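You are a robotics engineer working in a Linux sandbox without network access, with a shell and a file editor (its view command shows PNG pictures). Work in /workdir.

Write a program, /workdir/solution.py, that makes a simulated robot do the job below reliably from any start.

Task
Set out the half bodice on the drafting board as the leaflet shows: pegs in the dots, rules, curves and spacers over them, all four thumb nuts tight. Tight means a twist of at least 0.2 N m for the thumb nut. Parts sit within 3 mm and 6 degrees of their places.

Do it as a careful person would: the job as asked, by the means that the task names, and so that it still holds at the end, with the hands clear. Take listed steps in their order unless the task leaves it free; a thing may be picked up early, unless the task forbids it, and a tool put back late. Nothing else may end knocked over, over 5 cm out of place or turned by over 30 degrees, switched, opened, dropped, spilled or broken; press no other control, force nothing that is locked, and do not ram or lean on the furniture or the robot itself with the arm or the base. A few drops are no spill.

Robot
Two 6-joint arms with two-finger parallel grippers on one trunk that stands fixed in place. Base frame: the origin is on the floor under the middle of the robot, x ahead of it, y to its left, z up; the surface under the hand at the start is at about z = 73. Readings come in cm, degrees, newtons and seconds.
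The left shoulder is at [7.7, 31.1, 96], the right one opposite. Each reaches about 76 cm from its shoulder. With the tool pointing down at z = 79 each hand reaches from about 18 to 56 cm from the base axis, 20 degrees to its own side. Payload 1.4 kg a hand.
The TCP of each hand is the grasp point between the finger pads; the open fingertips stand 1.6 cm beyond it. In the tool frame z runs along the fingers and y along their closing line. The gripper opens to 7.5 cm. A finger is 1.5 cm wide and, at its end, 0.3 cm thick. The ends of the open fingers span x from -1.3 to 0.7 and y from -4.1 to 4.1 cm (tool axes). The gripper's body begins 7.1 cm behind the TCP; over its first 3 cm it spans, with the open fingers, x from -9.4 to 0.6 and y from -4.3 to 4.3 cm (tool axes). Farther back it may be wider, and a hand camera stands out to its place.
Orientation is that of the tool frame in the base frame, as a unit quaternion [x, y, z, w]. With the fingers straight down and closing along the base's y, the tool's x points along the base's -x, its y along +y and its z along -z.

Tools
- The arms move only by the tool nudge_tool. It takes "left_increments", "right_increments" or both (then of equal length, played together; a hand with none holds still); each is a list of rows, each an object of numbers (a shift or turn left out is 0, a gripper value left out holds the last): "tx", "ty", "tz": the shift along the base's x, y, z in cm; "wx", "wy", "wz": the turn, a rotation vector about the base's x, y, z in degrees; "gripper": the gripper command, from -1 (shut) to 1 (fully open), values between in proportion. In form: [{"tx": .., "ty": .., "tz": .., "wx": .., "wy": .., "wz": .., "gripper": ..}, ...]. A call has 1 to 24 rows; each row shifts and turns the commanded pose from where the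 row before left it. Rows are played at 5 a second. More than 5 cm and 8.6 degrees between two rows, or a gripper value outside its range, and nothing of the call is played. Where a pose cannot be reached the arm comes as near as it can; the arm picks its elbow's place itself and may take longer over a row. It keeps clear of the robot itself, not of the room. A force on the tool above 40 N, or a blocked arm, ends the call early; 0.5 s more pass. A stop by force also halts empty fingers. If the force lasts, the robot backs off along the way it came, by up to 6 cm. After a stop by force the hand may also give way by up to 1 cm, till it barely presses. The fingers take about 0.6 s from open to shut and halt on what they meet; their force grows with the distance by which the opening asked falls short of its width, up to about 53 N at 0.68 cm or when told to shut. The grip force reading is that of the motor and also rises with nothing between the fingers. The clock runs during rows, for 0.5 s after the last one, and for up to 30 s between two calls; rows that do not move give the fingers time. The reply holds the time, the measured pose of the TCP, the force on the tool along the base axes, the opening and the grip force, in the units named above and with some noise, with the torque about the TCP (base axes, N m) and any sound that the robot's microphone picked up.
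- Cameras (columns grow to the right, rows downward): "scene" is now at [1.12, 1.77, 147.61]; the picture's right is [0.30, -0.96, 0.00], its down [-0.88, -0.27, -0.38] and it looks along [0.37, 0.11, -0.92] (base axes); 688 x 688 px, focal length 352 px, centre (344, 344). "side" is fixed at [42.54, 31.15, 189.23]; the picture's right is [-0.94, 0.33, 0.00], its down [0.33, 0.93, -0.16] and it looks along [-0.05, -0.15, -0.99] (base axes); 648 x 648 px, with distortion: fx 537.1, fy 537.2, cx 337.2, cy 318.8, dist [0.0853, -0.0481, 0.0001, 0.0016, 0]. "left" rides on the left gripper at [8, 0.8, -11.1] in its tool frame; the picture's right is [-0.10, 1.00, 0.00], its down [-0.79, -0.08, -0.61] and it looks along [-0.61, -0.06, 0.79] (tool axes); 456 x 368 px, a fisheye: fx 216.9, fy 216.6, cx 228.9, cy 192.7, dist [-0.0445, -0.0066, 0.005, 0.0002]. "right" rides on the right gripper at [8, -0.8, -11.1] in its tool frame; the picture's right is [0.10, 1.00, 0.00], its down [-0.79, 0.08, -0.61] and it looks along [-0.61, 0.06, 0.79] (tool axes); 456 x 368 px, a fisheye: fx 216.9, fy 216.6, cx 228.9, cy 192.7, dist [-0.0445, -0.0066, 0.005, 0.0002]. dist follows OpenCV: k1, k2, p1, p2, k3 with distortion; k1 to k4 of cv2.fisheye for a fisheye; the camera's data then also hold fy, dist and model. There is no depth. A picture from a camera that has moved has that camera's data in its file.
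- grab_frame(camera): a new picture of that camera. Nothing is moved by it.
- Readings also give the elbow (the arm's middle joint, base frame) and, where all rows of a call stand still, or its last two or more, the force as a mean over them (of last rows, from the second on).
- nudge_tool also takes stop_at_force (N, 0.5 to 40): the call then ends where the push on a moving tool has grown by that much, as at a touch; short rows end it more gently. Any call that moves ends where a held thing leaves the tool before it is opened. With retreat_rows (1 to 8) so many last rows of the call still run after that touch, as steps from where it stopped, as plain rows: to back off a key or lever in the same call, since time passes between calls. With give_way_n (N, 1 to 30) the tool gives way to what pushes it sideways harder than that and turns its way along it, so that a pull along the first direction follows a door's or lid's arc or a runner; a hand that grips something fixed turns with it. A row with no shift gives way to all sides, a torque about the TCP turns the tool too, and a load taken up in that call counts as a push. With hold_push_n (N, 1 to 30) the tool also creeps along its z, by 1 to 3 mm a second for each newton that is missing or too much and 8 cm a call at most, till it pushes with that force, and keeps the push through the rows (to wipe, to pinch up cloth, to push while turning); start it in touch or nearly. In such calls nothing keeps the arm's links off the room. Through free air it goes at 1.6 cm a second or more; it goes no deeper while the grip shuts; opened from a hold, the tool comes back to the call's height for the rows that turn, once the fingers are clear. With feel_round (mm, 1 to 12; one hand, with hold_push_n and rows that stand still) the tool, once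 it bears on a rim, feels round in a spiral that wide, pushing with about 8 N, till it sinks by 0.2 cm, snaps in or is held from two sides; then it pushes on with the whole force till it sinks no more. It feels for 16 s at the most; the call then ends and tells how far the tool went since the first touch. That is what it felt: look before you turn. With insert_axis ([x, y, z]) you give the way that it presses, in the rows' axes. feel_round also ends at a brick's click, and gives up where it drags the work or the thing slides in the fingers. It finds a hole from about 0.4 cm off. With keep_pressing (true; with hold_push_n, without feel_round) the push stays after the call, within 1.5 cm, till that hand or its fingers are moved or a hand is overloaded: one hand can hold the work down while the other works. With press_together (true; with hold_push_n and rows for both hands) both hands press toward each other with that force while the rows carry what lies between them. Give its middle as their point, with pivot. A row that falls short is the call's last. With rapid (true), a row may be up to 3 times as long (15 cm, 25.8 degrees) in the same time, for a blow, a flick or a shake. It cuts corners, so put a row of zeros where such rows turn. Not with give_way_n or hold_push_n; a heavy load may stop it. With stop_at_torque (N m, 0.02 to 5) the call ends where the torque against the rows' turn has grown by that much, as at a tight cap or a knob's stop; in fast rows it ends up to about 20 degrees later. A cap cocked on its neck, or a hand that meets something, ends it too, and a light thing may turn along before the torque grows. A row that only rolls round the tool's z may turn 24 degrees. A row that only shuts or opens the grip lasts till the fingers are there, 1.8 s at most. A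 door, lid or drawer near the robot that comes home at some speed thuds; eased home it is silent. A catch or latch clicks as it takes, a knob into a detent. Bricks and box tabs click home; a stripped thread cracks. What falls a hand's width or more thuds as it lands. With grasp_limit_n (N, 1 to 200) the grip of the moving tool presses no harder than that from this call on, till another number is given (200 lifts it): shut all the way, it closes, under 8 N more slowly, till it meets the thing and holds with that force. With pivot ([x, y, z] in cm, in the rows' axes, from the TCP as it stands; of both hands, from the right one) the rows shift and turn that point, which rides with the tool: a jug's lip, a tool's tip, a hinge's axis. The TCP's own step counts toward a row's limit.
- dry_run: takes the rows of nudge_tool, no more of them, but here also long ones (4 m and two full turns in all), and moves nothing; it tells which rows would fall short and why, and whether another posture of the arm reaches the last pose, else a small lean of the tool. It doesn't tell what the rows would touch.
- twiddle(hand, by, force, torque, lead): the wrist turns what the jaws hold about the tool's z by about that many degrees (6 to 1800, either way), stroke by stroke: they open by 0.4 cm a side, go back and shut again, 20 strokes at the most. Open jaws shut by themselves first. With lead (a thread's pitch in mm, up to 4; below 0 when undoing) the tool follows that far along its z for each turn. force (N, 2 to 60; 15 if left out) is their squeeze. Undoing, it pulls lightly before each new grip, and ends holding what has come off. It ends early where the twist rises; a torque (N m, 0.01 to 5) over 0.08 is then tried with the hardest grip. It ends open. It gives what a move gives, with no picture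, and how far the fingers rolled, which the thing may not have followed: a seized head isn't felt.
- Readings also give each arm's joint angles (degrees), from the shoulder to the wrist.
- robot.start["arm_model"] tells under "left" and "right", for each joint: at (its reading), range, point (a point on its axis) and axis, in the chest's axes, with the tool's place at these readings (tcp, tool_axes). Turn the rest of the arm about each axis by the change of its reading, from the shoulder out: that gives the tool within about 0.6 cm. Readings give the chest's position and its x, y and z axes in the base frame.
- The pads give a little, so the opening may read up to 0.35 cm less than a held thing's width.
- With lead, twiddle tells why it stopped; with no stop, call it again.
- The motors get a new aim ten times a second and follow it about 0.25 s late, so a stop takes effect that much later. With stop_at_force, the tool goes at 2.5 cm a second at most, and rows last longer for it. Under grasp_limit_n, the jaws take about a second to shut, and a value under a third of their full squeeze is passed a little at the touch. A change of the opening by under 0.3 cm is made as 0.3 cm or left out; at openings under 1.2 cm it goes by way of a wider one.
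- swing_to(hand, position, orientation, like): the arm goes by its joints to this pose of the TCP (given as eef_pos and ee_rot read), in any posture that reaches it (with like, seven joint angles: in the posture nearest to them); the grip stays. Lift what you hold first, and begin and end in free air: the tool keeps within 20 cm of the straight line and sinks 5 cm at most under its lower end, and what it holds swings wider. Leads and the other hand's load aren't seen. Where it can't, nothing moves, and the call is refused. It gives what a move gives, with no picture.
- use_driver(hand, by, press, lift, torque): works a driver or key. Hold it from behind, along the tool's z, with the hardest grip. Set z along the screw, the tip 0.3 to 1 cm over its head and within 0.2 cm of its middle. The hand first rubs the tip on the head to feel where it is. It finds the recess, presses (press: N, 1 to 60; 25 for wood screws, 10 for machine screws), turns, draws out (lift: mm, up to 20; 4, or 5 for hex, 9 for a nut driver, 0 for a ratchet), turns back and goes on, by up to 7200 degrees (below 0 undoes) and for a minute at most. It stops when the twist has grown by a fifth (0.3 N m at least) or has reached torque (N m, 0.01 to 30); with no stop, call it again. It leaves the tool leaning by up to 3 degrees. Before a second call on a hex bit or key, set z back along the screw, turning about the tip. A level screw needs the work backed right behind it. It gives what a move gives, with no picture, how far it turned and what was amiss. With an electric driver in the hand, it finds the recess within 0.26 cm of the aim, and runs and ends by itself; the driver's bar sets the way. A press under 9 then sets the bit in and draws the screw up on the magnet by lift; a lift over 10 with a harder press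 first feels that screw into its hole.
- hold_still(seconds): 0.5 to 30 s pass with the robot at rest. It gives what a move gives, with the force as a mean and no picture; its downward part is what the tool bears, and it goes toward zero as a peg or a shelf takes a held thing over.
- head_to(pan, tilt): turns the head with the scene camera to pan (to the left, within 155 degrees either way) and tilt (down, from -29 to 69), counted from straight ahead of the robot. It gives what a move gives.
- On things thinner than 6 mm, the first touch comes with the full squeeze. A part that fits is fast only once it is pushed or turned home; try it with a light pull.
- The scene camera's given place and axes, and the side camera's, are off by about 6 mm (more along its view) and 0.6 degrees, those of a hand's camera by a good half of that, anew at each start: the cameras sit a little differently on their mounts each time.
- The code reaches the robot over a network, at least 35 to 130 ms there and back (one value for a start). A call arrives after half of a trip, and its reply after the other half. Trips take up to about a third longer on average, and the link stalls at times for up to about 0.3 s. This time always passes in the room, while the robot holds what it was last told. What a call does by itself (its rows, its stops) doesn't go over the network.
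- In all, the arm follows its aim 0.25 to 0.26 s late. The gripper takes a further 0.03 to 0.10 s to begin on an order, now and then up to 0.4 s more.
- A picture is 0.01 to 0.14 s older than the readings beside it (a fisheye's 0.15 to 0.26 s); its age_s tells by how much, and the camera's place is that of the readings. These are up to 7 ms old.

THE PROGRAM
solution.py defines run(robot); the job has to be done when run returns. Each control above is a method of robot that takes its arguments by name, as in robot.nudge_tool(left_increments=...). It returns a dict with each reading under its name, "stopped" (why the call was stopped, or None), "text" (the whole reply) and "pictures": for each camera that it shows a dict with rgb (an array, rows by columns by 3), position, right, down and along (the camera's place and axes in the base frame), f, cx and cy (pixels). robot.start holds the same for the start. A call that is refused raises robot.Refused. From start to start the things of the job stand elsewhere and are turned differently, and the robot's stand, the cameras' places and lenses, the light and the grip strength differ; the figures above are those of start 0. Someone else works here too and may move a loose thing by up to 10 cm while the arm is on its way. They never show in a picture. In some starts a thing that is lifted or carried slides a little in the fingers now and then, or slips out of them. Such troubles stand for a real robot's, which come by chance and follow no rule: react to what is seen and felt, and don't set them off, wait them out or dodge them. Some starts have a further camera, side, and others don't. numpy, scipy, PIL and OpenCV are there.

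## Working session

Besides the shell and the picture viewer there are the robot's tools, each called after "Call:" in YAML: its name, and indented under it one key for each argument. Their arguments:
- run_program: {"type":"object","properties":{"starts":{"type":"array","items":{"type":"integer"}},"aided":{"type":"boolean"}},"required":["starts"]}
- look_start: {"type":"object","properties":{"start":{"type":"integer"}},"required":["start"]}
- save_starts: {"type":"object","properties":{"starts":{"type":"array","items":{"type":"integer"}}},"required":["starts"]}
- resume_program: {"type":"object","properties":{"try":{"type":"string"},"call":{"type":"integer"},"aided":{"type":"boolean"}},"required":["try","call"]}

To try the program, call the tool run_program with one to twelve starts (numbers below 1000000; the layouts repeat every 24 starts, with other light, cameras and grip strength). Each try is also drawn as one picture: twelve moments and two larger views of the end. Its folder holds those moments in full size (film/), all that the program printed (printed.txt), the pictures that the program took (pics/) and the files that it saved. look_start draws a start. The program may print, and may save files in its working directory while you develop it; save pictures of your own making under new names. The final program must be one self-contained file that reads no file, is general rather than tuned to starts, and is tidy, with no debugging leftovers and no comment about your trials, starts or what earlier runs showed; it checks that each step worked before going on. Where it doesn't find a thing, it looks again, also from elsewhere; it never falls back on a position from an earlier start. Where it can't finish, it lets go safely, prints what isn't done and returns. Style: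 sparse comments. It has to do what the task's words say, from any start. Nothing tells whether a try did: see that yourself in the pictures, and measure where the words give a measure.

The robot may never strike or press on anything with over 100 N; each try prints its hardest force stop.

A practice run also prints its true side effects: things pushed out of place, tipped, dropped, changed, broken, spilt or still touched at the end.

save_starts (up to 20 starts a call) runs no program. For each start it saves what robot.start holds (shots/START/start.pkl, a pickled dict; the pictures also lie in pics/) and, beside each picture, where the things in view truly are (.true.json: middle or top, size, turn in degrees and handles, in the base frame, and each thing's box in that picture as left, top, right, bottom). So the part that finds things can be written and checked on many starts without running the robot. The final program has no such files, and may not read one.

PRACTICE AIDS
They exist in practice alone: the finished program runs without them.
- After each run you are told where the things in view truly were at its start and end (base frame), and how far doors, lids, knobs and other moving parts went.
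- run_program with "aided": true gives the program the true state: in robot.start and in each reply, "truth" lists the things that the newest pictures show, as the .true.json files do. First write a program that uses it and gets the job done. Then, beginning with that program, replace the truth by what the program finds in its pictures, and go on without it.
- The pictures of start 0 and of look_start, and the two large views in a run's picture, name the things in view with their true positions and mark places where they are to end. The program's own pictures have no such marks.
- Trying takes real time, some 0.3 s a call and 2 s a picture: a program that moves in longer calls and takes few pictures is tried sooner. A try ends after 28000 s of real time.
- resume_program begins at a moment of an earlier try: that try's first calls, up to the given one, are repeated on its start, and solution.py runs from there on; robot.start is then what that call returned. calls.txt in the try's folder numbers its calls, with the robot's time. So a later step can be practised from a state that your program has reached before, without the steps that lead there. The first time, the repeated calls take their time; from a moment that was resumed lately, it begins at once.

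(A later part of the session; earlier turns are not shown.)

View /workdir/v/m0.png

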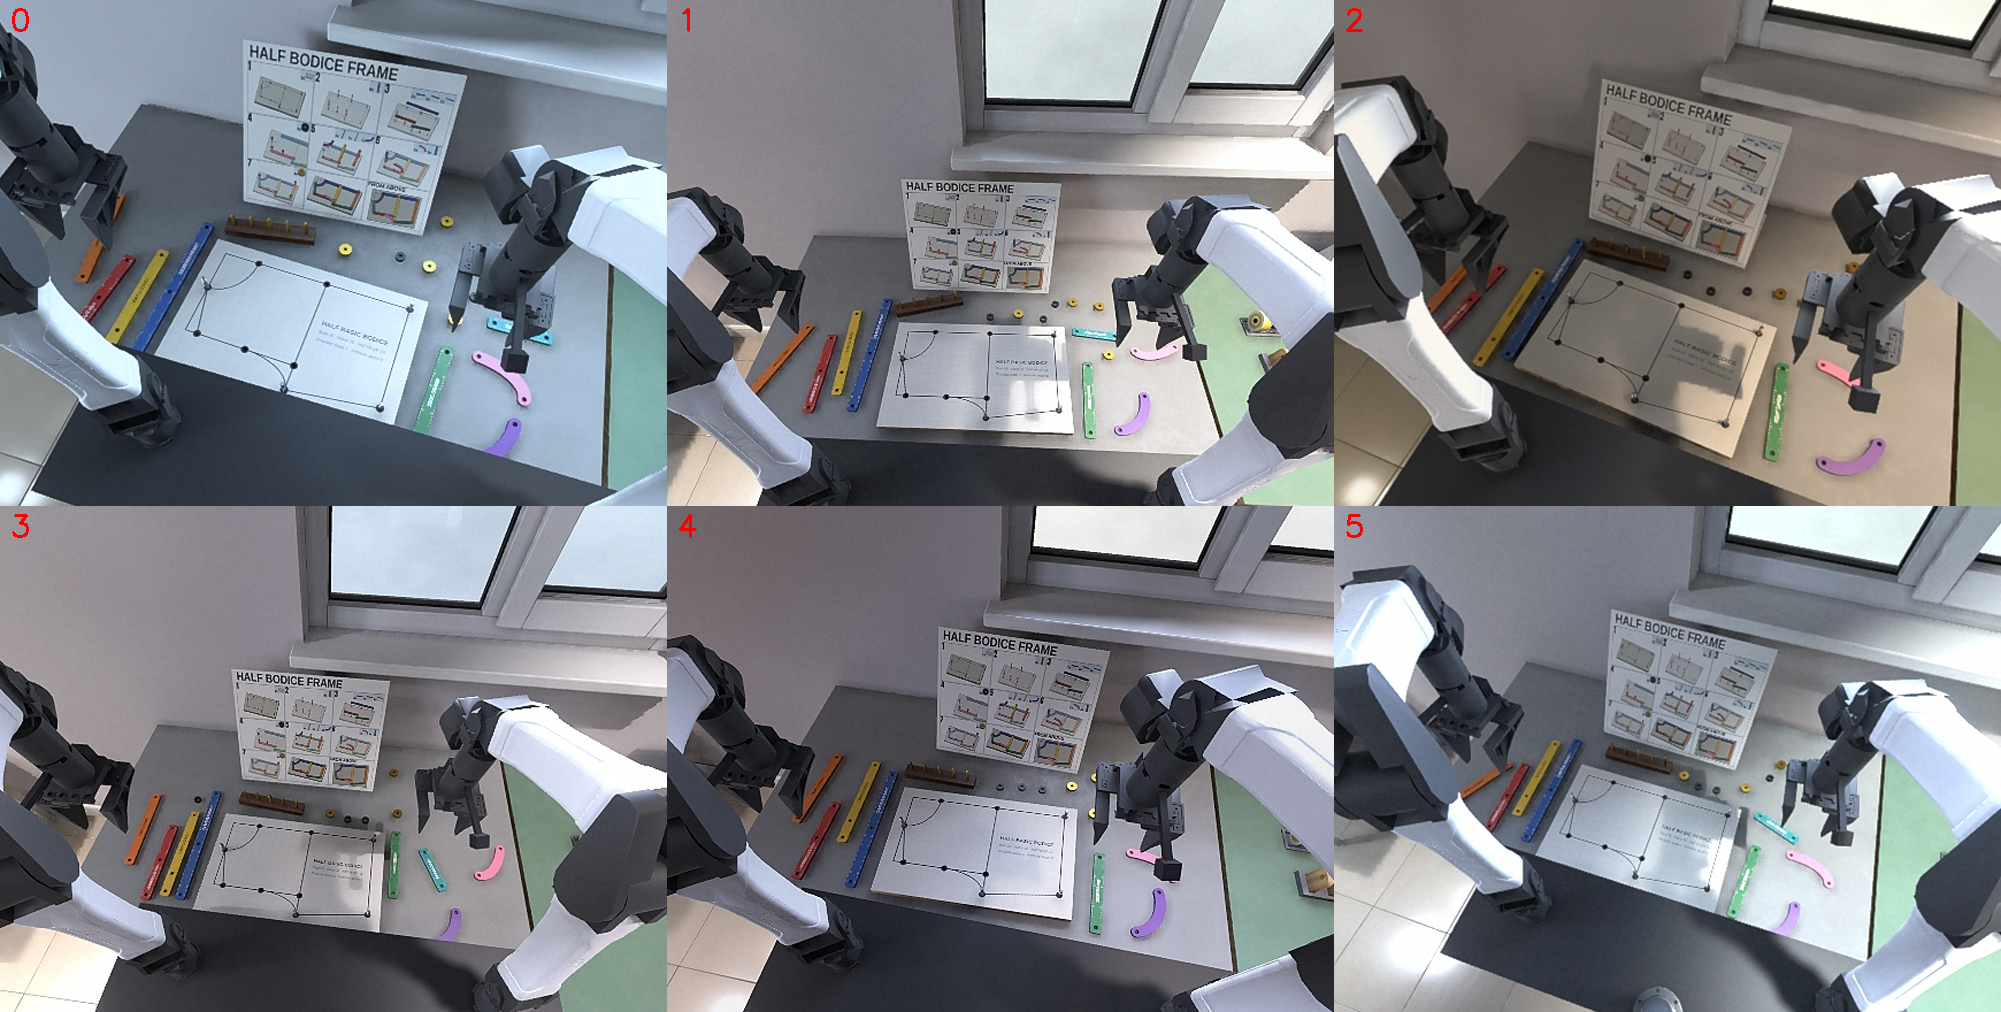

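View /workdir/v/m1.png

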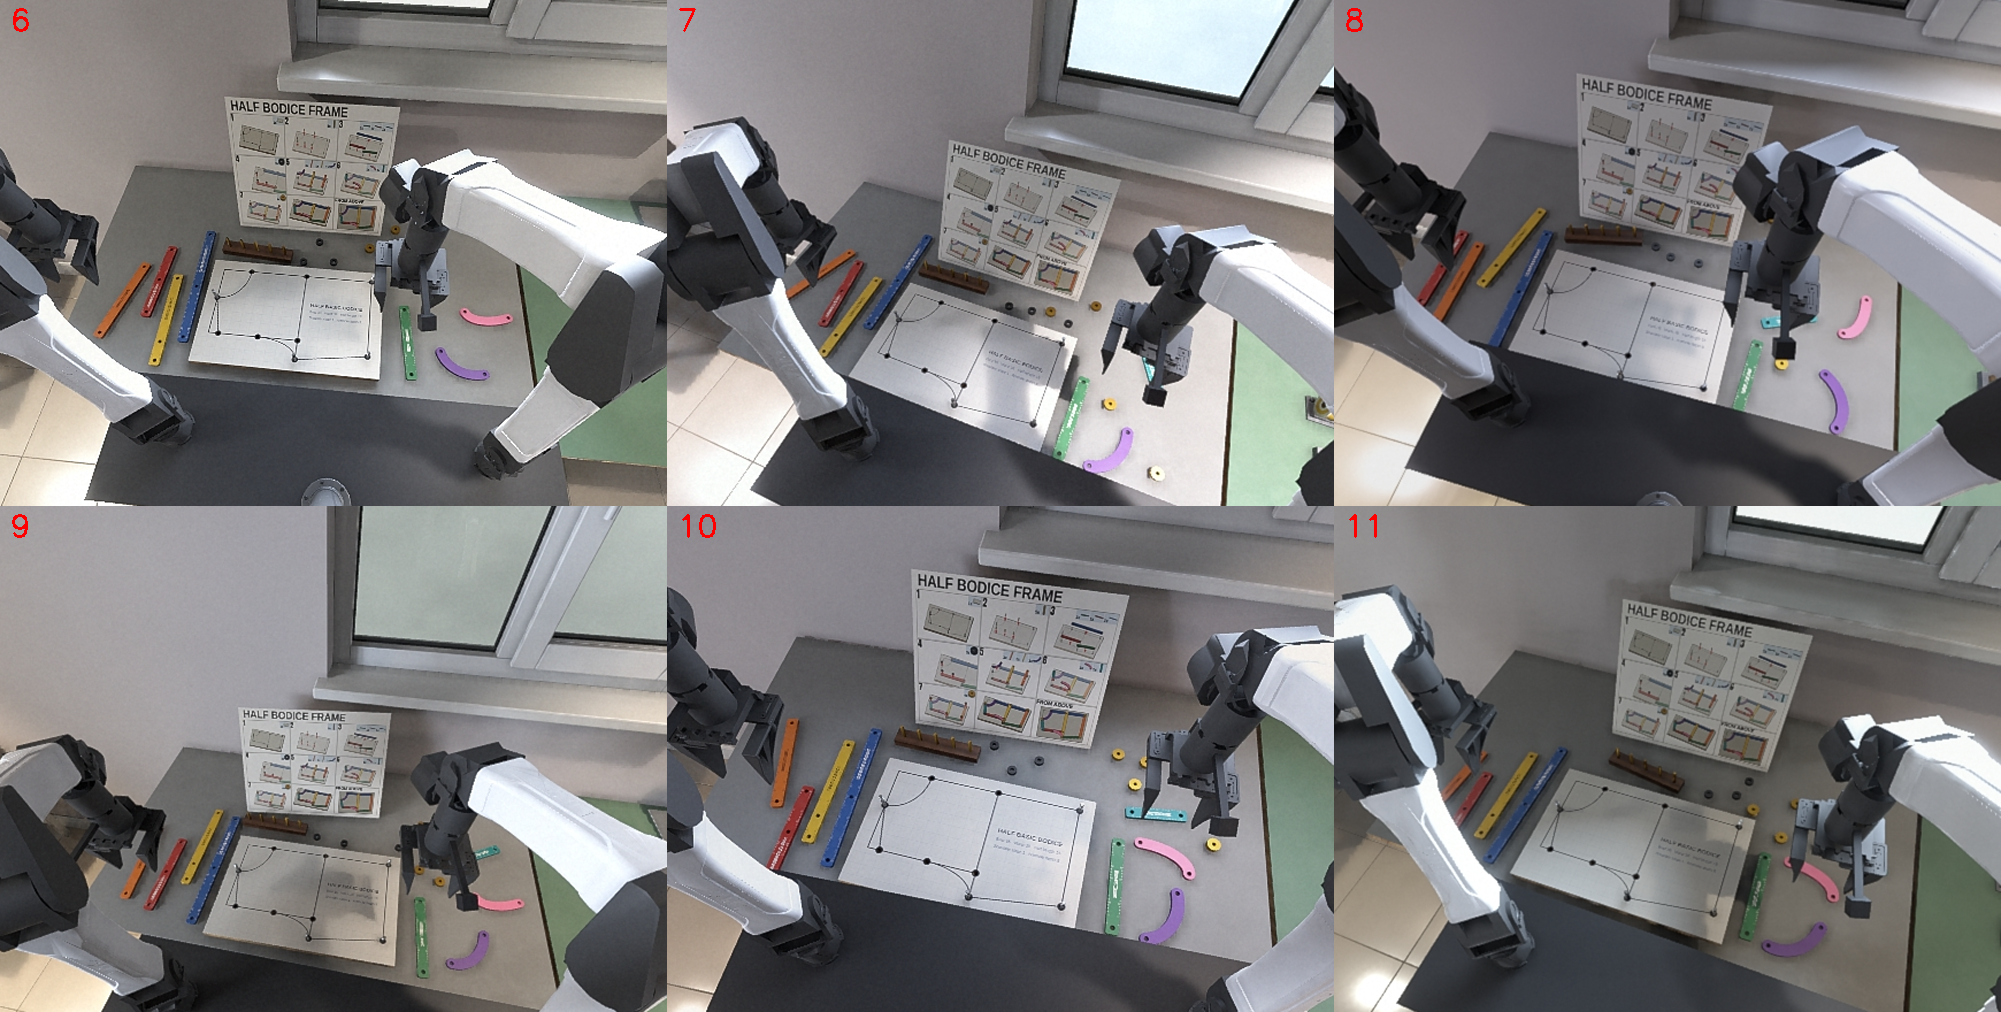

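```bash
cd /workdir; cat > tab.py <<'E'
import json,glob,pickle,collections
import numpy as np
D=collections.defaultdict(list)
for i in range(24):
    T={}
    for f in glob.glob(f'shots/{i}/pics/*.true.json'):
        for t in json.load(open(f))['things']:
            T[(t['name'],tuple(t['centre']))]=t
    for (n,c),t in T.items(): D[n].append((i,c,t['yaw'],t['size'],t['foot_top_z']))
    s=pickle.load(open(f'shots/{i}/start.pkl','rb'))
    print(i,list(s['pictures']),s['left_eef_pos'],s['right_eef_pos'],s['chest position'],s['head pan, tilt'],s['pictures']['scene']['position'],s['pictures']['scene']['f'],s['pictures']['left']['f'],s['pictures']['left']['rgb'].shape, s['pictures']['scene']['rgb'].shape)
for n,v in D.items():
    print(n,len(v),set(tuple(x[3]) for x in v),set(tuple(x[4]) for x in v))
    if 'peg' in n:
        a=np.array([x[1] for x in v]);print(a.min(0),a.max(0), sorted(set(x[2] for x in v)));continue
    print('  ',' '.join(f"{x[0]}:({x[1][0]:.0f},{x[1][1]:.0f},{x[2]:.0f})" for x in v))
E
python3 tab.py
```

```text
0 ['scene', 'right', 'left', 'side'] [26.54, 46.47, 99.64] [30.57, -13.02, 95.11] [0.01, -0.0, 96.0] [17.2, 67.4] [  1.12   1.77 147.61] 351.5 216.9 (368, 456, 3) (688, 688, 3)
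1 ['scene', 'right', 'left', 'side'] [36.23, 46.53, 95.22] [34.02, -26.3, 98.14] [0.01, -0.0, 96.01] [2.8, 60.4] [  2.3    0.34 148.41] 271.8 216.9 (368, 456, 3) (688, 688, 3)
2 ['scene', 'right', 'left', 'side'] [25.36, 47.49, 97.19] [31.24, -11.57, 99.21] [-0.0, -0.01, 95.97] [20.8, 62.6] [  1.61   2.36 148.14] 341.1 216.9 (368, 456, 3) (688, 688, 3)
3 ['scene', 'right', 'left', 'side'] [26.42, 45.83, 101.1] [37.32, -19.05, 95.13] [0.01, -0.0, 96.0] [7.0, 64.3] [  1.76   0.78 147.95] 256.4 216.9 (368, 456, 3) (688, 688, 3)
4 ['scene', 'right', 'left', 'side'] [26.51, 46.07, 98.1] [29.83, -15.24, 101.39] [0.0, -0.0, 96.0] [11.4, 64.4] [  1.67   1.26 147.93] 286.1 216.9 (368, 456, 3) (688, 688, 3)
5 ['scene', 'right', 'left', 'side'] [26.59, 45.57, 100.63] [35.78, -16.16, 95.16] [-0.01, -0.0, 95.99] [18.0, 68.8] [  0.91   1.8  147.48] 266.5 216.9 (368, 456, 3) (688, 688, 3)
6 ['scene', 'right', 'left', 'side'] [31.98, 52.7, 95.24] [31.21, -11.28, 95.19] [-0.0, 0.0, 96.02] [4.8, 68.8] [  1.19   0.48 147.47] 270.2 216.9 (368, 456, 3) (688, 688, 3)
7 ['scene', 'right', 'left', 'side'] [29.54, 55.79, 95.08] [31.49, -10.39, 95.21] [-0.02, 0.01, 96.0] [21.2, 61.6] [  1.7    2.44 148.26] 294.0 216.9 (368, 456, 3) (688, 688, 3)
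8 ['scene', 'right', 'left', 'side'] [24.55, 48.59, 98.56] [26.66, -7.07, 98.91] [0.01, 0.01, 96.0] [15.8, 68.8] [  0.99   1.58 147.47] 300.2 216.9 (368, 456, 3) (688, 688, 3)
9 ['scene', 'right', 'left', 'side'] [27.23, 45.21, 95.02] [31.12, -12.27, 97.63] [0.01, 0.0, 96.0] [10.8, 56.9] [  2.6    1.37 148.84] 267.8 216.9 (368, 456, 3) (688, 688, 3)
10 ['scene', 'right', 'left', 'side'] [26.67, 45.39, 98.55] [34.17, -19.61, 95.15] [-0.01, -0.0, 96.01] [11.4, 67.8] [  1.22   1.17 147.57] 337.9 216.9 (368, 456, 3) (688, 688, 3)
11 ['scene', 'right', 'left', 'side'] [31.29, 53.96, 95.11] [30.51, -13.27, 95.18] [0.01, -0.02, 96.0] [20.4, 63.5] [  1.5    2.27 148.04] 328.4 216.9 (368, 456, 3) (688, 688, 3)
12 ['scene', 'right', 'left', 'side'] [33.88, 50.52, 95.23] [30.76, -12.6, 95.22] [-0.02, -0.0, 96.0] [17.2, 65.7] [  1.35   1.85 147.8 ] 263.2 216.9 (368, 456, 3) (688, 688, 3)
13 ['scene', 'right', 'left', 'side'] [28.39, 56.49, 95.11] [32.13, -8.33, 95.26] [0.02, 0.01, 96.0] [14.9, 63.8] [  1.66   1.67 148.  ] 261.8 216.9 (368, 456, 3) (688, 688, 3)
14 ['scene', 'right', 'left', 'side'] [29.67, 55.3, 95.22] [31.65, -10.34, 98.03] [0.0, 0.01, 96.0] [17.5, 62.7] [  1.7    2.   148.12] 273.8 216.9 (368, 456, 3) (688, 688, 3)
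15 ['scene', 'right', 'left', 'side'] [27.6, 44.68, 100.0] [30.77, -12.49, 95.16] [-0.0, 0.01, 96.0] [11.9, 68.6] [  1.1    1.2  147.48] 345.6 216.9 (368, 456, 3) (688, 688, 3)
16 ['scene', 'right', 'left', 'side'] [36.6, 46.66, 95.03] [30.69, -24.73, 95.06] [0.0, 0.0, 95.99] [12.3, 68.8] [  1.07   1.24 147.47] 290.9 216.9 (368, 456, 3) (688, 688, 3)
17 ['scene', 'right', 'left', 'side'] [27.56, 43.92, 100.11] [34.5, -18.92, 95.18] [0.01, -0.03, 96.01] [16.6, 62.0] [  1.83   1.91 148.2 ] 327.8 216.9 (368, 456, 3) (688, 688, 3)
18 ['scene', 'right', 'left', 'side'] [23.92, 48.88, 101.15] [31.43, -11.05, 95.15] [0.01, 0.01, 95.99] [22.8, 66.5] [  1.03   2.36 147.7 ] 350.8 216.9 (368, 456, 3) (688, 688, 3)
19 ['scene', 'right', 'left', 'side'] [33.85, 50.57, 95.06] [35.61, -16.95, 95.19] [-0.01, -0.0, 95.98] [16.3, 64.1] [  1.58   1.81 147.96] 294.6 216.9 (368, 456, 3) (688, 688, 3)
20 ['scene', 'right', 'left', 'side'] [23.95, 48.94, 98.57] [32.12, -8.12, 95.25] [-0.01, -0.0, 96.0] [18.4, 65.6] [  1.31   1.96 147.8 ] 279.2 216.9 (368, 456, 3) (688, 688, 3)
21 ['scene', 'right', 'left', 'side'] [25.22, 58.95, 95.21] [26.88, -3.87, 95.2] [0.0, 0.01, 96.0] [21.7, 64.3] [  1.35   2.37 147.95] 338.9 216.9 (368, 456, 3) (688, 688, 3)
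22 ['scene', 'right', 'left', 'side'] [28.15, 43.77, 99.96] [35.44, -25.57, 95.11] [0.0, 0.0, 96.0] [5.4, 67.4] [  1.37   0.57 147.61] 290.3 216.9 (368, 456, 3) (688, 688, 3)
23 ['scene', 'right', 'left', 'side'] [28.86, 41.87, 98.32] [33.33, -20.93, 98.25] [-0.0, 0.01, 95.98] [9.2, 68.8] [  1.13   0.92 147.47] 268.6 216.9 (368, 456, 3) (688, 688, 3)
drafting board 24 {(47.0, 30.0, 5.8)} {(73.0, 78.8)}
   0:(32,17,-93) 1:(37,6,-89) 2:(37,18,-93) 3:(33,13,-91) 4:(37,12,-88) 5:(34,17,-90) 6:(38,13,-90) 7:(34,22,-91) 8:(32,17,-91) 9:(37,12,-89) 10:(33,12,-93) 11:(36,21,-89) 12:(33,18,-89) 13:(36,24,-89) 14:(34,17,-92) 15:(31,12,-90) 16:(32,7,-90) 17:(32,13,-91) 18:(32,17,-90) 19:(34,17,-90) 20:(32,22,-91) 21:(34,28,-87) 22:(38,13,-94) 23:(32,12,-90)
brass peg 119 {(0.8, 0.8, 4.6)} {(73.5, 78.1)}
[51.2 12.2 75.8] [61.6 50.  75.8] [81.0, 84.0, 85.0, 86.0, 88.0, 89.0, 90.0, 91.0, 95.0, 98.0, 99.0, 102.0, 106.0]
blue centre line rule 24 {(35.6, 2.6, 0.8)} {(73.0, 73.8)}
   0:(34,45,-3) 1:(44,36,-3) 2:(42,46,0) 3:(39,42,0) 4:(39,41,1) 5:(40,46,0) 6:(46,40,1) 7:(50,50,0) 8:(35,46,0) 9:(42,40,0) 10:(40,41,1) 11:(40,50,-2) 12:(36,46,0) 13:(42,51,0) 14:(39,46,0) 15:(36,40,0) 16:(36,37,1) 17:(39,40,1) 18:(35,46,1) 19:(38,44,-2) 20:(39,51,3) 21:(39,56,0) 22:(41,41,0) 23:(35,39,0)
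red armhole line rule 24 {(22.9, 2.6, 0.8)} {(73.0, 73.8)}
   0:(28,59,-7) 1:(36,48,1) 2:(34,61,-8) 3:(32,51,1) 4:(32,54,-2) 5:(33,57,1) 6:(46,51,-4) 7:(40,62,7) 8:(36,67,179) 9:(37,53,1) 10:(28,51,0) 11:(32,63,2) 12:(33,56,0) 13:(40,62,0) 14:(31,69,19) 15:(39,51,-3) 16:(30,50,2) 17:(31,54,-7) 18:(29,60,-18) 19:(37,58,2) 20:(35,61,1) 21:(29,69,-5) 22:(38,52,0) 23:(41,66,173)
green side seam rule 24 {(20.6, 2.6, 0.8)} {(73.0, 73.8)}
   0:(28,-12,-6) 1:(32,-23,-4) 2:(34,-10,7) 3:(39,-14,-1) 4:(32,-18,0) 5:(30,-12,-6) 6:(34,-17,6) 7:(29,-6,-2) 8:(26,-12,-5) 9:(31,-18,4) 10:(30,-18,1) 11:(35,-7,1) 12:(30,-11,3) 13:(33,-5,-1) 14:(31,-12,-1) 15:(28,-17,8) 16:(32,-20,1) 17:(28,-14,-1) 18:(31,-12,-3) 19:(32,-11,-3) 20:(28,-6,1) 21:(32,-1,-3) 22:(36,-15,-1) 23:(30,-18,-6)
yellow chest line rule 24 {(26.7, 2.6, 0.8)} {(73.0, 73.8)}
   0:(29,51,178) 1:(43,42,-177) 2:(34,50,-180) 3:(35,46,180) 4:(46,47,-180) 5:(42,52,-179) 6:(35,46,-179) 7:(35,56,179) 8:(46,53,168) 9:(48,47,-180) 10:(40,46,180) 11:(40,56,-180) 12:(34,50,180) 13:(38,57,180) 14:(35,51,-180) 15:(33,45,-179) 16:(36,42,178) 17:(43,47,179) 18:(35,51,-180) 19:(30,51,-180) 20:(31,56,-179) 21:(37,63,-178) 22:(40,46,180) 23:(43,44,178)
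orange waist line rule 24 {(24.2, 2.6, 0.8)} {(73.0, 73.8)}
   0:(42,66,8) 1:(40,60,-21) 2:(39,67,176) 3:(41,60,-178) 4:(48,60,175) 5:(32,67,151) 6:(39,59,-15) 7:(43,72,-21) 8:(33,61,180) 9:(39,62,-175) 10:(45,59,14) 11:(37,70,-6) 12:(33,63,172) 13:(36,67,179) 14:(32,59,3) 15:(36,59,-13) 16:(36,57,14) 17:(33,61,8) 18:(36,71,-13) 19:(38,66,166) 20:(40,72,-27) 21:(30,80,-162) 22:(46,60,-5) 23:(37,55,8)
purple neckline curve 24 {(10.0, 11.3, 0.8)} {(73.0, 73.8)}
   0:(22,-23,-95) 1:(28,-33,-90) 2:(30,-26,-101) 3:(22,-26,-90) 4:(29,-30,-75) 5:(22,-22,-84) 6:(29,-31,-165) 7:(25,-15,-81) 8:(26,-30,-33) 9:(30,-29,-94) 10:(25,-27,-78) 11:(28,-17,-101) 12:(22,-24,-80) 13:(31,-18,8) 14:(22,-25,-92) 15:(25,-32,-103) 16:(25,-35,-105) 17:(23,-27,-96) 18:(22,-22,-85) 19:(26,-27,-80) 20:(23,-18,-90) 21:(26,-10,-91) 22:(34,-25,-25) 23:(30,-29,-88)
teal shoulder rule 24 {(13.1, 2.6, 0.8)} {(73.0, 73.8)}
   0:(46,-26,-92) 1:(51,-27,84) 2:(56,-22,44) 3:(38,-24,24) 4:(60,-27,-47) 5:(47,-17,69) 6:(54,-20,-110) 7:(48,-20,-156) 8:(44,-19,-67) 9:(58,-34,-61) 10:(48,-25,96) 11:(54,-29,29) 12:(50,-27,13) 13:(58,-28,139) 14:(46,-18,-98) 15:(45,-25,-73) 16:(55,-41,-8) 17:(53,-14,175) 18:(50,-19,91) 19:(50,-21,-11) 20:(56,-25,-63) 21:(47,-17,110) 22:(45,-25,-91) 23:(32,-41,-30)
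pink armhole curve 24 {(12.6, 7.5, 0.8)} {(73.0, 73.8)}
   0:(34,-24,-97) 1:(47,-43,126) 2:(43,-22,-94) 3:(42,-40,169) 4:(41,-31,-89) 5:(38,-27,-87) 6:(43,-38,113) 7:(64,-21,172) 8:(48,-34,-178) 9:(44,-37,118) 10:(37,-27,-90) 11:(42,-18,-90) 12:(36,-26,-93) 13:(45,-16,-88) 14:(35,-26,-81) 15:(46,-38,3) 16:(37,-32,-90) 17:(35,-31,89) 18:(35,-25,-83) 19:(38,-22,-88) 20:(36,-24,-86) 21:(38,-14,-90) 22:(72,-30,80) 23:(47,-27,-162)
black spacer 49 {(2.2, 2.1, 0.8)} {(73.0, 73.8)}
   0:(56,1,151) 0:(59,-17,103) 1:(56,-12,-28) 1:(56,4,136) 2:(59,17,78) 2:(56,10,124) 2:(59,2,105) 3:(53,47,124) 3:(52,-5,53) 4:(59,-1,41) 4:(58,10,124) 5:(54,2,74) 5:(53,7,4) 6:(63,8,-83) 6:(56,12,-14) 7:(53,18,-78) 7:(53,2,-167) 8:(54,5,72) 8:(54,13,-51) 9:(56,14,26) 9:(57,-10,151) 10:(56,2,-19) 10:(59,13,7) 11:(58,3,88) 11:(56,10,56) 12:(54,7,47) 12:(52,1,-101) 13:(56,13,85) 13:(63,27,20) 14:(58,36,-85) 14:(60,-12,-26) 15:(57,9,-74) 15:(54,14,8) 16:(56,-2,-174) 16:(56,3,-1) 17:(56,-6,93) 17:(54,4,83) 18:(54,51,158) 18:(57,10,83) 19:(54,14,130) 19:(51,-12,-117) 20:(59,31,-133) 20:(58,37,-12) 21:(53,29,84) 21:(57,27,166) 22:(61,46,91) 22:(59,10,176) 23:(53,-2,60) 23:(52,7,122)
```

```bash
cd /workdir; cat > solution.py <<'E'
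import numpy as np, pickle, time
from scipy.spatial.transform import Rotation as Rot
def run(robot):
    s=robot.start
    print([k for k in dir(robot) if not k.startswith('_')])
    log=[]
    def rec(tag,r):
        print('---',tag, list(r.get('pictures',{})), time.time()); print(r['text']); log.append((tag,r))
    def move(h,d,w=(0,0,0),n=None,**k):
        d=np.array(d,float);w=np.array(w,float)
        n=n or int(max(1,np.ceil(np.linalg.norm(d)/3),np.ceil(np.linalg.norm(w)/8)))
        rows=[dict(tx=d[0]/n,ty=d[1]/n,tz=d[2]/n,wx=w[0]/n,wy=w[1]/n,wz=w[2]/n) for i in range(n)]
        r=robot.nudge_tool(**{h+'_increments':rows},**k); rec(f'move {h} {d} {w}',r); return r
    def pic(c):
        r=robot.grab_frame(camera=c); rec('pic '+c,r); return r
    r=move('left',(8,-20,-6))
    print({k:type(v) for k,v in r.items()})
    print(r.get('truth'))
    pic('left')
    move('left',(0,0,-8)); pic('left')
    move('left',(10,2,0)); pic('left')
    move('left',(7,3,-3)); pic('left')
    move('left',(0,0,6));
    move('right',(0,0,-10)); pic('right')
    move('right',(18,0,-3)); pic('right')
    move('right',(0,0,-3)); pic('right')
    rec('dry',robot.dry_run(right_increments=[dict(tx=25)]))
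    rec('head',robot.head_to(pan=0,tilt=60))
    rec('hold',robot.hold_still(seconds=1))
    pic('scene')
    pickle.dump(log,open('log.pkl','wb'))
E
```

```text
(no output)
```

Call:
run_program:
  starts: [0]
  aided: true

```text
start 0: the program ran to its end; ended at 15 s after 19 calls; force stops 0; side effects: none; picture: runs/003_start0/film.png
truly, at the start (base frame, cm): drafting board middle [31.7, 17.3, 75.9], turned -93.0 degrees; brass peg middle [52.7, 38.1, 75.8], turned 99.0 degrees; brass peg middle [53.3, 34.2, 75.8], turned 99.0 degrees; brass peg middle [53.9, 30.2, 75.8], turned 99.0 degrees; brass peg middle [54.5, 26.3, 75.8], turned 99.0 degrees; brass peg middle [55.1, 22.3, 75.8], turned 99.0 degrees; blue centre line rule middle [34.4, 45.2, 73.4], turned -3.0 degrees; red armhole line rule middle [27.7, 58.7, 73.4], turned -7.0 degrees; green side seam rule middle [27.6, -11.7, 73.4], turned -6.0 degrees; yellow chest line rule middle [29.1, 51.3, 73.4], turned 178.0 degrees; orange waist line rule middle [42.0, 66.0, 73.4], turned 8.0 degrees; purple neckline curve middle [21.8, -23.1, 73.4], turned -95.0 degrees; teal shoulder rule middle [45.5, -26.1, 73.4], turned -92.0 degrees; pink armhole curve middle [34.3, -23.6, 73.4], turned -97.0 degrees; black spacer middle [56.1, 1.0, 73.4], turned 151.0 degrees; black spacer middle [58.7, -17.0, 73.4], turned 103.0 degrees
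truly, at the end (base frame, cm): drafting board middle [31.7, 17.3, 75.9], turned -93.0 degrees; brass peg middle [52.7, 38.1, 75.8], turned 99.0 degrees; brass peg middle [53.3, 34.2, 75.8], turned 99.0 degrees; brass peg middle [53.9, 30.2, 75.8], turned 99.0 degrees; brass peg middle [54.5, 26.3, 75.8], turned 99.0 degrees; brass peg middle [55.1, 22.3, 75.8], turned 99.0 degrees; blue centre line rule middle [34.4, 45.2, 73.4], turned -3.0 degrees; red armhole line rule middle [27.7, 58.7, 73.4], turned -7.0 degrees; green side seam rule middle [27.6, -11.7, 73.4], turned -6.0 degrees; yellow chest line rule middle [29.1, 51.3, 73.4], turned 178.0 degrees; orange waist line rule middle [42.0, 66.0, 73.4], turned 8.0 degrees; purple neckline curve middle [21.8, -23.1, 73.4], turned -95.0 degrees; teal shoulder rule middle [45.5, -26.1, 73.4], turned -92.0 degrees; pink armhole curve middle [34.3, -23.6, 73.4], turned -97.0 degrees; black spacer middle [56.1, 1.0, 73.4], turned 151.0 degrees; black spacer middle [58.7, -17.0, 73.4], turned 103.0 degrees
ft_gripper_width: 7.5
left_grasp_force: 0.1
left_joint angles: [-1.4, 59.4, 0.0, 35.2, 84.3, 89.9, -0.9]
left_elbow: [30.68, 30.59, 109.39]
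right_eef_pos: [48.62, -12.8, 80.57]
right_ee_rot: [-0.003, 1.0, 0.004, 0.004]
right_ft_force: [-0.5, 1.1, 1.9]
right_moment: [-0.01, 0.05, -0.04]
right_gripper_width: 7.5
right_grasp_force: 0.1
right_joint angles: [20.0, 60.5, 0.0, 53.3, 65.6, 89.7, 19.7]
right_elbow: [29.5, -21.4, 108.99]
right joints allow a turn about the tool's z of: [100.0, -140.0]
chest position: [0.01, -0.0, 96.0]
chest axes: [[1.0, 0.0, 0.0], [0.0, 1.0, 0.0], [0.0, 0.0, 1.0]]
head pan, tilt: [17.2, 67.4]
--- pic right ['right'] 1798596973.6624093
taken
--- dry [] 1798596973.7647002
right hand would fall short: row 1 (row 1: the arm can't take that pose from this posture; short by 21.8 cm and 0.0 degrees; no clear posture reaches the last pose from here)
--- head [] 1798596974.2996774
time_s: 13.5
left_eef_pos: [51.69, 31.2, 89.32]
left_ee_rot: [-0.004, 1.0, 0.0, 0.01]
left_ft_force: [-8.3, 0.4, -1.1]
left_moment: [-0.06, -0.06, 0.07]
left_gripper_width: 7.5
left_grasp_force: 0.1
left_joint angles: [-1.4, 59.5, 0.0, 35.1, 84.3, 89.9, -0.9]
left_elbow: [30.68, 30.59, 109.39]
right_eef_pos: [48.85, -12.72, 80.15]
right_ee_rot: [-0.003, 1.0, 0.006, 0.009]
right_ft_force: [0.7, 1.2, 1.9]
right_moment: [-0.04, 0.09, -0.09]
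right_gripper_width: 7.5
right_grasp_force: 0.1
right_joint angles: [20.0, 60.8, 0.0, 53.6, 64.5, 89.7, 19.7]
right_elbow: [29.51, -21.39, 108.9]
chest position: [0.01, -0.0, 96.0]
chest axes: [[1.0, 0.0, 0.0], [0.0, 1.0, 0.0], [0.0, 0.0, 1.0]]
head pan, tilt: [-0.1, 60.0]
--- hold [] 1798596974.9641967
time_s: 15.1
left_eef_pos: [51.69, 31.21, 89.31]
left_ee_rot: [-0.005, 1.0, 0.0, 0.01]
left_ft_force: [-7.9, -1.3, -0.6]
left_mean force: [-8.02, -0.75, -1.07]
left_moment: [-0.05, -0.05, 0.01]
left_gripper_width: 7.5
left_grasp_force: 0.0
left_joint angles: [-1.4, 59.5, 0.0, 35.1, 84.3, 89.9, -0.9]
left_elbow: [30.68, 30.59, 109.39]
right_eef_pos: [48.84, -12.74, 80.13]
right_ee_rot: [-0.003, 1.0, 0.006, 0.009]
right_ft_force: [0.8, 0.7, 2.0]
right_mean force: [0.54, 0.84, 2.29]
right_moment: [-0.05, 0.07, -0.04]
right_gripper_width: 7.5
right_grasp_force: 0.0
right_joint angles: [20.0, 60.8, 0.0, 53.6, 64.5, 89.7, 19.7]
right_elbow: [29.51, -21.39, 108.9]
chest position: [0.01, -0.0, 96.0]
chest axes: [[1.0, 0.0, 0.0], [0.0, 1.0, 0.0], [0.0, 0.0, 1.0]]
head pan, tilt: [-0.1, 60.0]
--- pic scene ['scene'] 1798596975.6456232
taken
```

```bash
cd /workdir; ls -R runs/003_start0 | head -80; cat runs/003_start0/calls.txt; grep -v -E "elbow|chest|head pan|grasp_force|gripper_width" runs/003_start0/printed.txt | cut -c1-600 | head -120
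```

```text
runs/003_start0:
calls.txt
film
film.png
log.pkl
pics
printed.txt
solution.py

runs/003_start0/film:
00_0s.png
01_0s.png
02_5s.png
03_5s.png
04_5s.png
05_11s.png
06_11s.png
07_15s.png
08_15s.png
09_15s.png
10_15s.png
11_15s.png

runs/003_start0/pics:
000_left.json
000_left.png
000_right.json
000_right.png
000_scene.json
000_scene.png
000_side.json
000_side.png
002_left.json
002_left.png
004_left.json
004_left.png
006_left.json
006_left.png
009_left.json
009_left.png
012_right.json
012_right.png
015_right.json
015_right.png
017_right.json
017_right.png
021_scene.json
021_scene.png
1 2.2 s nudge_tool
2 2.3 s grab_frame
3 3.5 s nudge_tool
4 3.6 s grab_frame
5 5.0 s nudge_tool
6 5.1 s grab_frame
7 6.3 s nudge_tool
8 6.4 s grab_frame
9 7.5 s nudge_tool
10 8.9 s nudge_tool
11 8.9 s grab_frame
12 10.9 s nudge_tool
13 11.0 s grab_frame
14 12.0 s nudge_tool
15 12.1 s grab_frame
16 12.2 s dry_run
17 13.5 s head_to
18 15.1 s hold_still
19 15.2 s grab_frame
['Refused', 'start']
--- move left [  8. -20.  -6.] [0. 0. 0.] [] 1798596966.361372
time_s: 2.2
left_eef_pos: [33.63, 26.79, 93.62]
left_ee_rot: [0.009, 1.0, -0.001, -0.013]
left_ft_force: [-5.8, 1.2, -1.5]
left_moment: [-0.02, 0.08, -0.08]
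left_joint angles: [5.7, 13.1, 0.0, 100.3, 68.2, 89.7, 4.7]
right_eef_pos: [30.57, -13.03, 95.11]
right_ee_rot: [-0.005, 1.0, 0.005, -0.001]
right_ft_force: [0.0, -0.7, 0.0]
right_moment: [0.01, -0.01, 0.01]
right_joint angles: [30.1, 14.0, 0.0, 95.3, 70.4, 89.5, 29.6]
left joints allow a turn about the tool's z of: [130.0, -110.0]
--- pic left ['left'] 1798596966.8631783
taken
--- move left [ 0.  0. -8.] [0. 0. 0.] [] 1798596967.4430397
time_s: 3.5
left_eef_pos: [34.06, 26.53, 86.47]
left_ee_rot: [-0.003, 1.0, -0.001, -0.01]
left_ft_force: [0.1, 2.2, 1.6]
left_moment: [-0.03, 0.06, -0.07]
left_joint angles: [5.9, 18.2, 0.0, 110.6, 52.3, 89.8, 6.3]
right_eef_pos: [30.57, -13.03, 95.11]
right_ee_rot: [-0.005, 1.0, 0.005, -0.001]
right_ft_force: [-0.3, -0.4, 0.4]
right_moment: [0.01, 0.01, 0.03]
right_joint angles: [30.1, 14.0, 0.0, 95.3, 70.4, 89.5, 29.6]
left joints allow a turn about the tool's z of: [130.0, -110.0]
--- pic left ['left'] 1798596967.8606846
taken
--- move left [10.  2.  0.] [0. 0. 0.] [] 1798596968.5529568
time_s: 5.0
left_eef_pos: [45.01, 28.02, 85.97]
left_ee_rot: [-0.006, 1.0, -0.002, 0.017]
left_ft_force: [-6.0, -0.7, 0.1]
left_moment: [-0.09, -0.05, 0.02]
left_joint angles: [2.5, 38.1, 0.0, 81.0, 58.9, 89.9, 3.1]
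right_eef_pos: [30.57, -13.03, 95.11]
right_ee_rot: [-0.005, 1.0, 0.005, -0.001]
right_ft_force: [-0.1, 0.0, -0.8]
right_moment: [0.02, 0.0, -0.01]
right_joint angles: [30.1, 14.0, 0.0, 95.3, 70.4, 89.5, 29.6]
left joints allow a turn about the tool's z of: [120.0, -120.0]
--- pic left ['left'] 1798596968.9913418
taken
--- move left [ 7.  3. -3.] [0. 0. 0.] [] 1798596969.535835
time_s: 6.3
left_eef_pos: [52.08, 31.13, 83.21]
left_ee_rot: [-0.007, 1.0, 0.0, 0.018]
left_ft_force: [-9.6, -1.0, -1.3]
left_moment: [-0.05, -0.04, 0.1]
left_joint angles: [-1.4, 58.6, 0.0, 50.6, 68.8, 89.9, -0.5]
right_eef_pos: [30.57, -13.03, 95.11]
right_ee_rot: [-0.005, 1.0, 0.005, -0.001]
right_ft_force: [0.9, -0.3, -0.4]
right_moment: [-0.04, 0.02, 0.01]
right_joint angles: [30.1, 14.0, 0.0, 95.3, 70.4, 89.5, 29.6]
left joints allow a turn about the tool's z of: [120.0, -120.0]
--- pic left ['left'] 1798596969.9213693
taken
--- move left [0. 0. 6.] [0. 0. 0.] [] 1798596970.4020083
time_s: 7.5
left_eef_pos: [52.2, 31.18, 89.25]
left_ee_rot: [-0.004, 1.0, 0.0, 0.02]
left_ft_force: [-11.5, -0.9, -2.2]
left_moment: [-0.09, -0.1, 0.03]
left_joint angles: [-1.4, 59.4, 0.0, 35.2, 83.1, 89.9, -0.9]
right_eef_pos: [30.57, -13.03, 95.11]
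right_ee_rot: [-0.005, 1.0, 0.005, -0.001]
right_ft_force: [-1.2, -0.5, 0.5]
right_moment: [0.0, 0.01, 0.02]
right_joint angles: [30.1, 14.0, 0.0, 95.3, 70.4, 89.5, 29.6]
left joints allow a turn about the tool's z of: [120.0, -120.0]
--- move right [  0.   0. -10.] [0. 0. 0.] [] 1798596971.0213127
time_s: 8.9
left_eef_pos: [51.69, 31.17, 89.34]
left_ee_rot: [-0.004, 1.0, 0.0, 0.011]
left_ft_force: [-7.8, 0.2, -1.2]
left_moment: [-0.07, -0.07, 0.02]
left_joint angles: [-1.4, 59.4, 0.0, 35.2, 84.2, 89.9, -0.9]
right_eef_pos: [30.24, -13.25, 85.94]
right_ee_rot: [-0.003, 1.0, 0.002, -0.006]
right_ft_force: [-0.3, 0.5, 1.7]
right_moment: [-0.03, 0.12, -0.08]
right_joint angles: [30.1, 19.3, 0.0, 110.3, 50.9, 89.5, 29.7]
right joints allow a turn about the tool's z of: [90.0, -150.0]
--- pic right ['right'] 1798596971.4841824
taken
--- move right [18.  0. -3.] [0. 0. 0.] [] 1798596972.3029857
time_s: 10.9
left_eef_pos: [51.69, 31.18, 89.33]
left_ee_rot: [-0.004, 1.0, 0.0, 0.01]
left_ft_force: [-8.6, -0.9, -0.9]
left_moment: [-0.06, -0.03, 0.05]
left_joint angles: [-1.4, 59.4, 0.0, 35.2, 84.3, 89.9, -0.9]
right_eef_pos: [49.14, -12.53, 82.71]
right_ee_rot: [0.0, 1.0, 0.01, 0.021]
right_ft_force: [-8.9, -2.1, -0.7]
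right_moment: [0.0, -0.01, -0.1]
right_joint angles: [20.1, 58.3, 0.0, 52.2, 66.8, 89.7, 20.1]
right joints allow a turn about the tool's z of: [100.0, -140.0]
--- pic right ['right'] 1798596972.817008
taken
--- move right [ 0.  0. -3.] [0. 0. 0.] [] 1798596973.2761273
time_s: 12.0
left_eef_pos: [51.69, 31.19, 89.33]
left_ee_rot: [-0.004, 1.0, 0.0, 0.01]
left_ft_force: [-7.8, -0.4, -1.4]
left_moment: [-0.04, -0.1, 0.03]
left_joint angles: [-1.4, 59.4, 0.0, 35.2, 84.3, 89.9, -0.9]
right_eef_pos: [48.62, -12.8, 80.57]
right_ee_rot: [-0.003, 1.0, 0.004, 0.004]
right_ft_force: [-0.5, 1.1, 1.9]
right_moment: [-0.01, 0.05, -0.04]
right_joint angles: [20.0, 60.5, 0.0, 53.3, 65.6, 89.7, 19.7]
right joints allow a turn about the tool's z of: [100.0, -140.0]
--- pic right ['right'] 1798596973.6624093
taken
--- dry [] 1798596973.7647002
```

```bash
cd /workdir; cat > mont.py <<'E'
import cv2,sys,numpy as np,os
def mont(files,out,cols=2,sc=2.0):
    ims=[]
    for f in files:
        a=cv2.imread(f) if isinstance(f,str) else f
        a=cv2.resize(a,None,fx=sc,fy=sc,interpolation=cv2.INTER_CUBIC)
        if isinstance(f,str): cv2.putText(a,os.path.basename(f),(5,20),0,0.6,(0,255,255),2)
        ims.append(a)
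    H=max(a.shape[0] for a in ims);W=max(a.shape[1] for a in ims)
    ims=[cv2.copyMakeBorder(a,0,H-a.shape[0],0,W-a.shape[1],0) for a in ims]
    while len(ims)%cols: ims.append(np.zeros_like(ims[0]))
    cv2.imwrite(out,np.vstack([np.hstack(ims[i:i+cols]) for i in range(0,len(ims),cols)]))
if __name__=='__main__':
    mont(sys.argv[4:],sys.argv[1],int(sys.argv[2]),float(sys.argv[3]))
E
P=runs/003_start0/pics; python3 mont.py v/a.png 2 2 $P/002_left.png $P/004_left.png $P/006_left.png $P/009_left.png;  python3 mont.py v/b.png 2 2 $P/012_right.png $P/015_right.png $P/017_right.png
```

```text
(no output)
```

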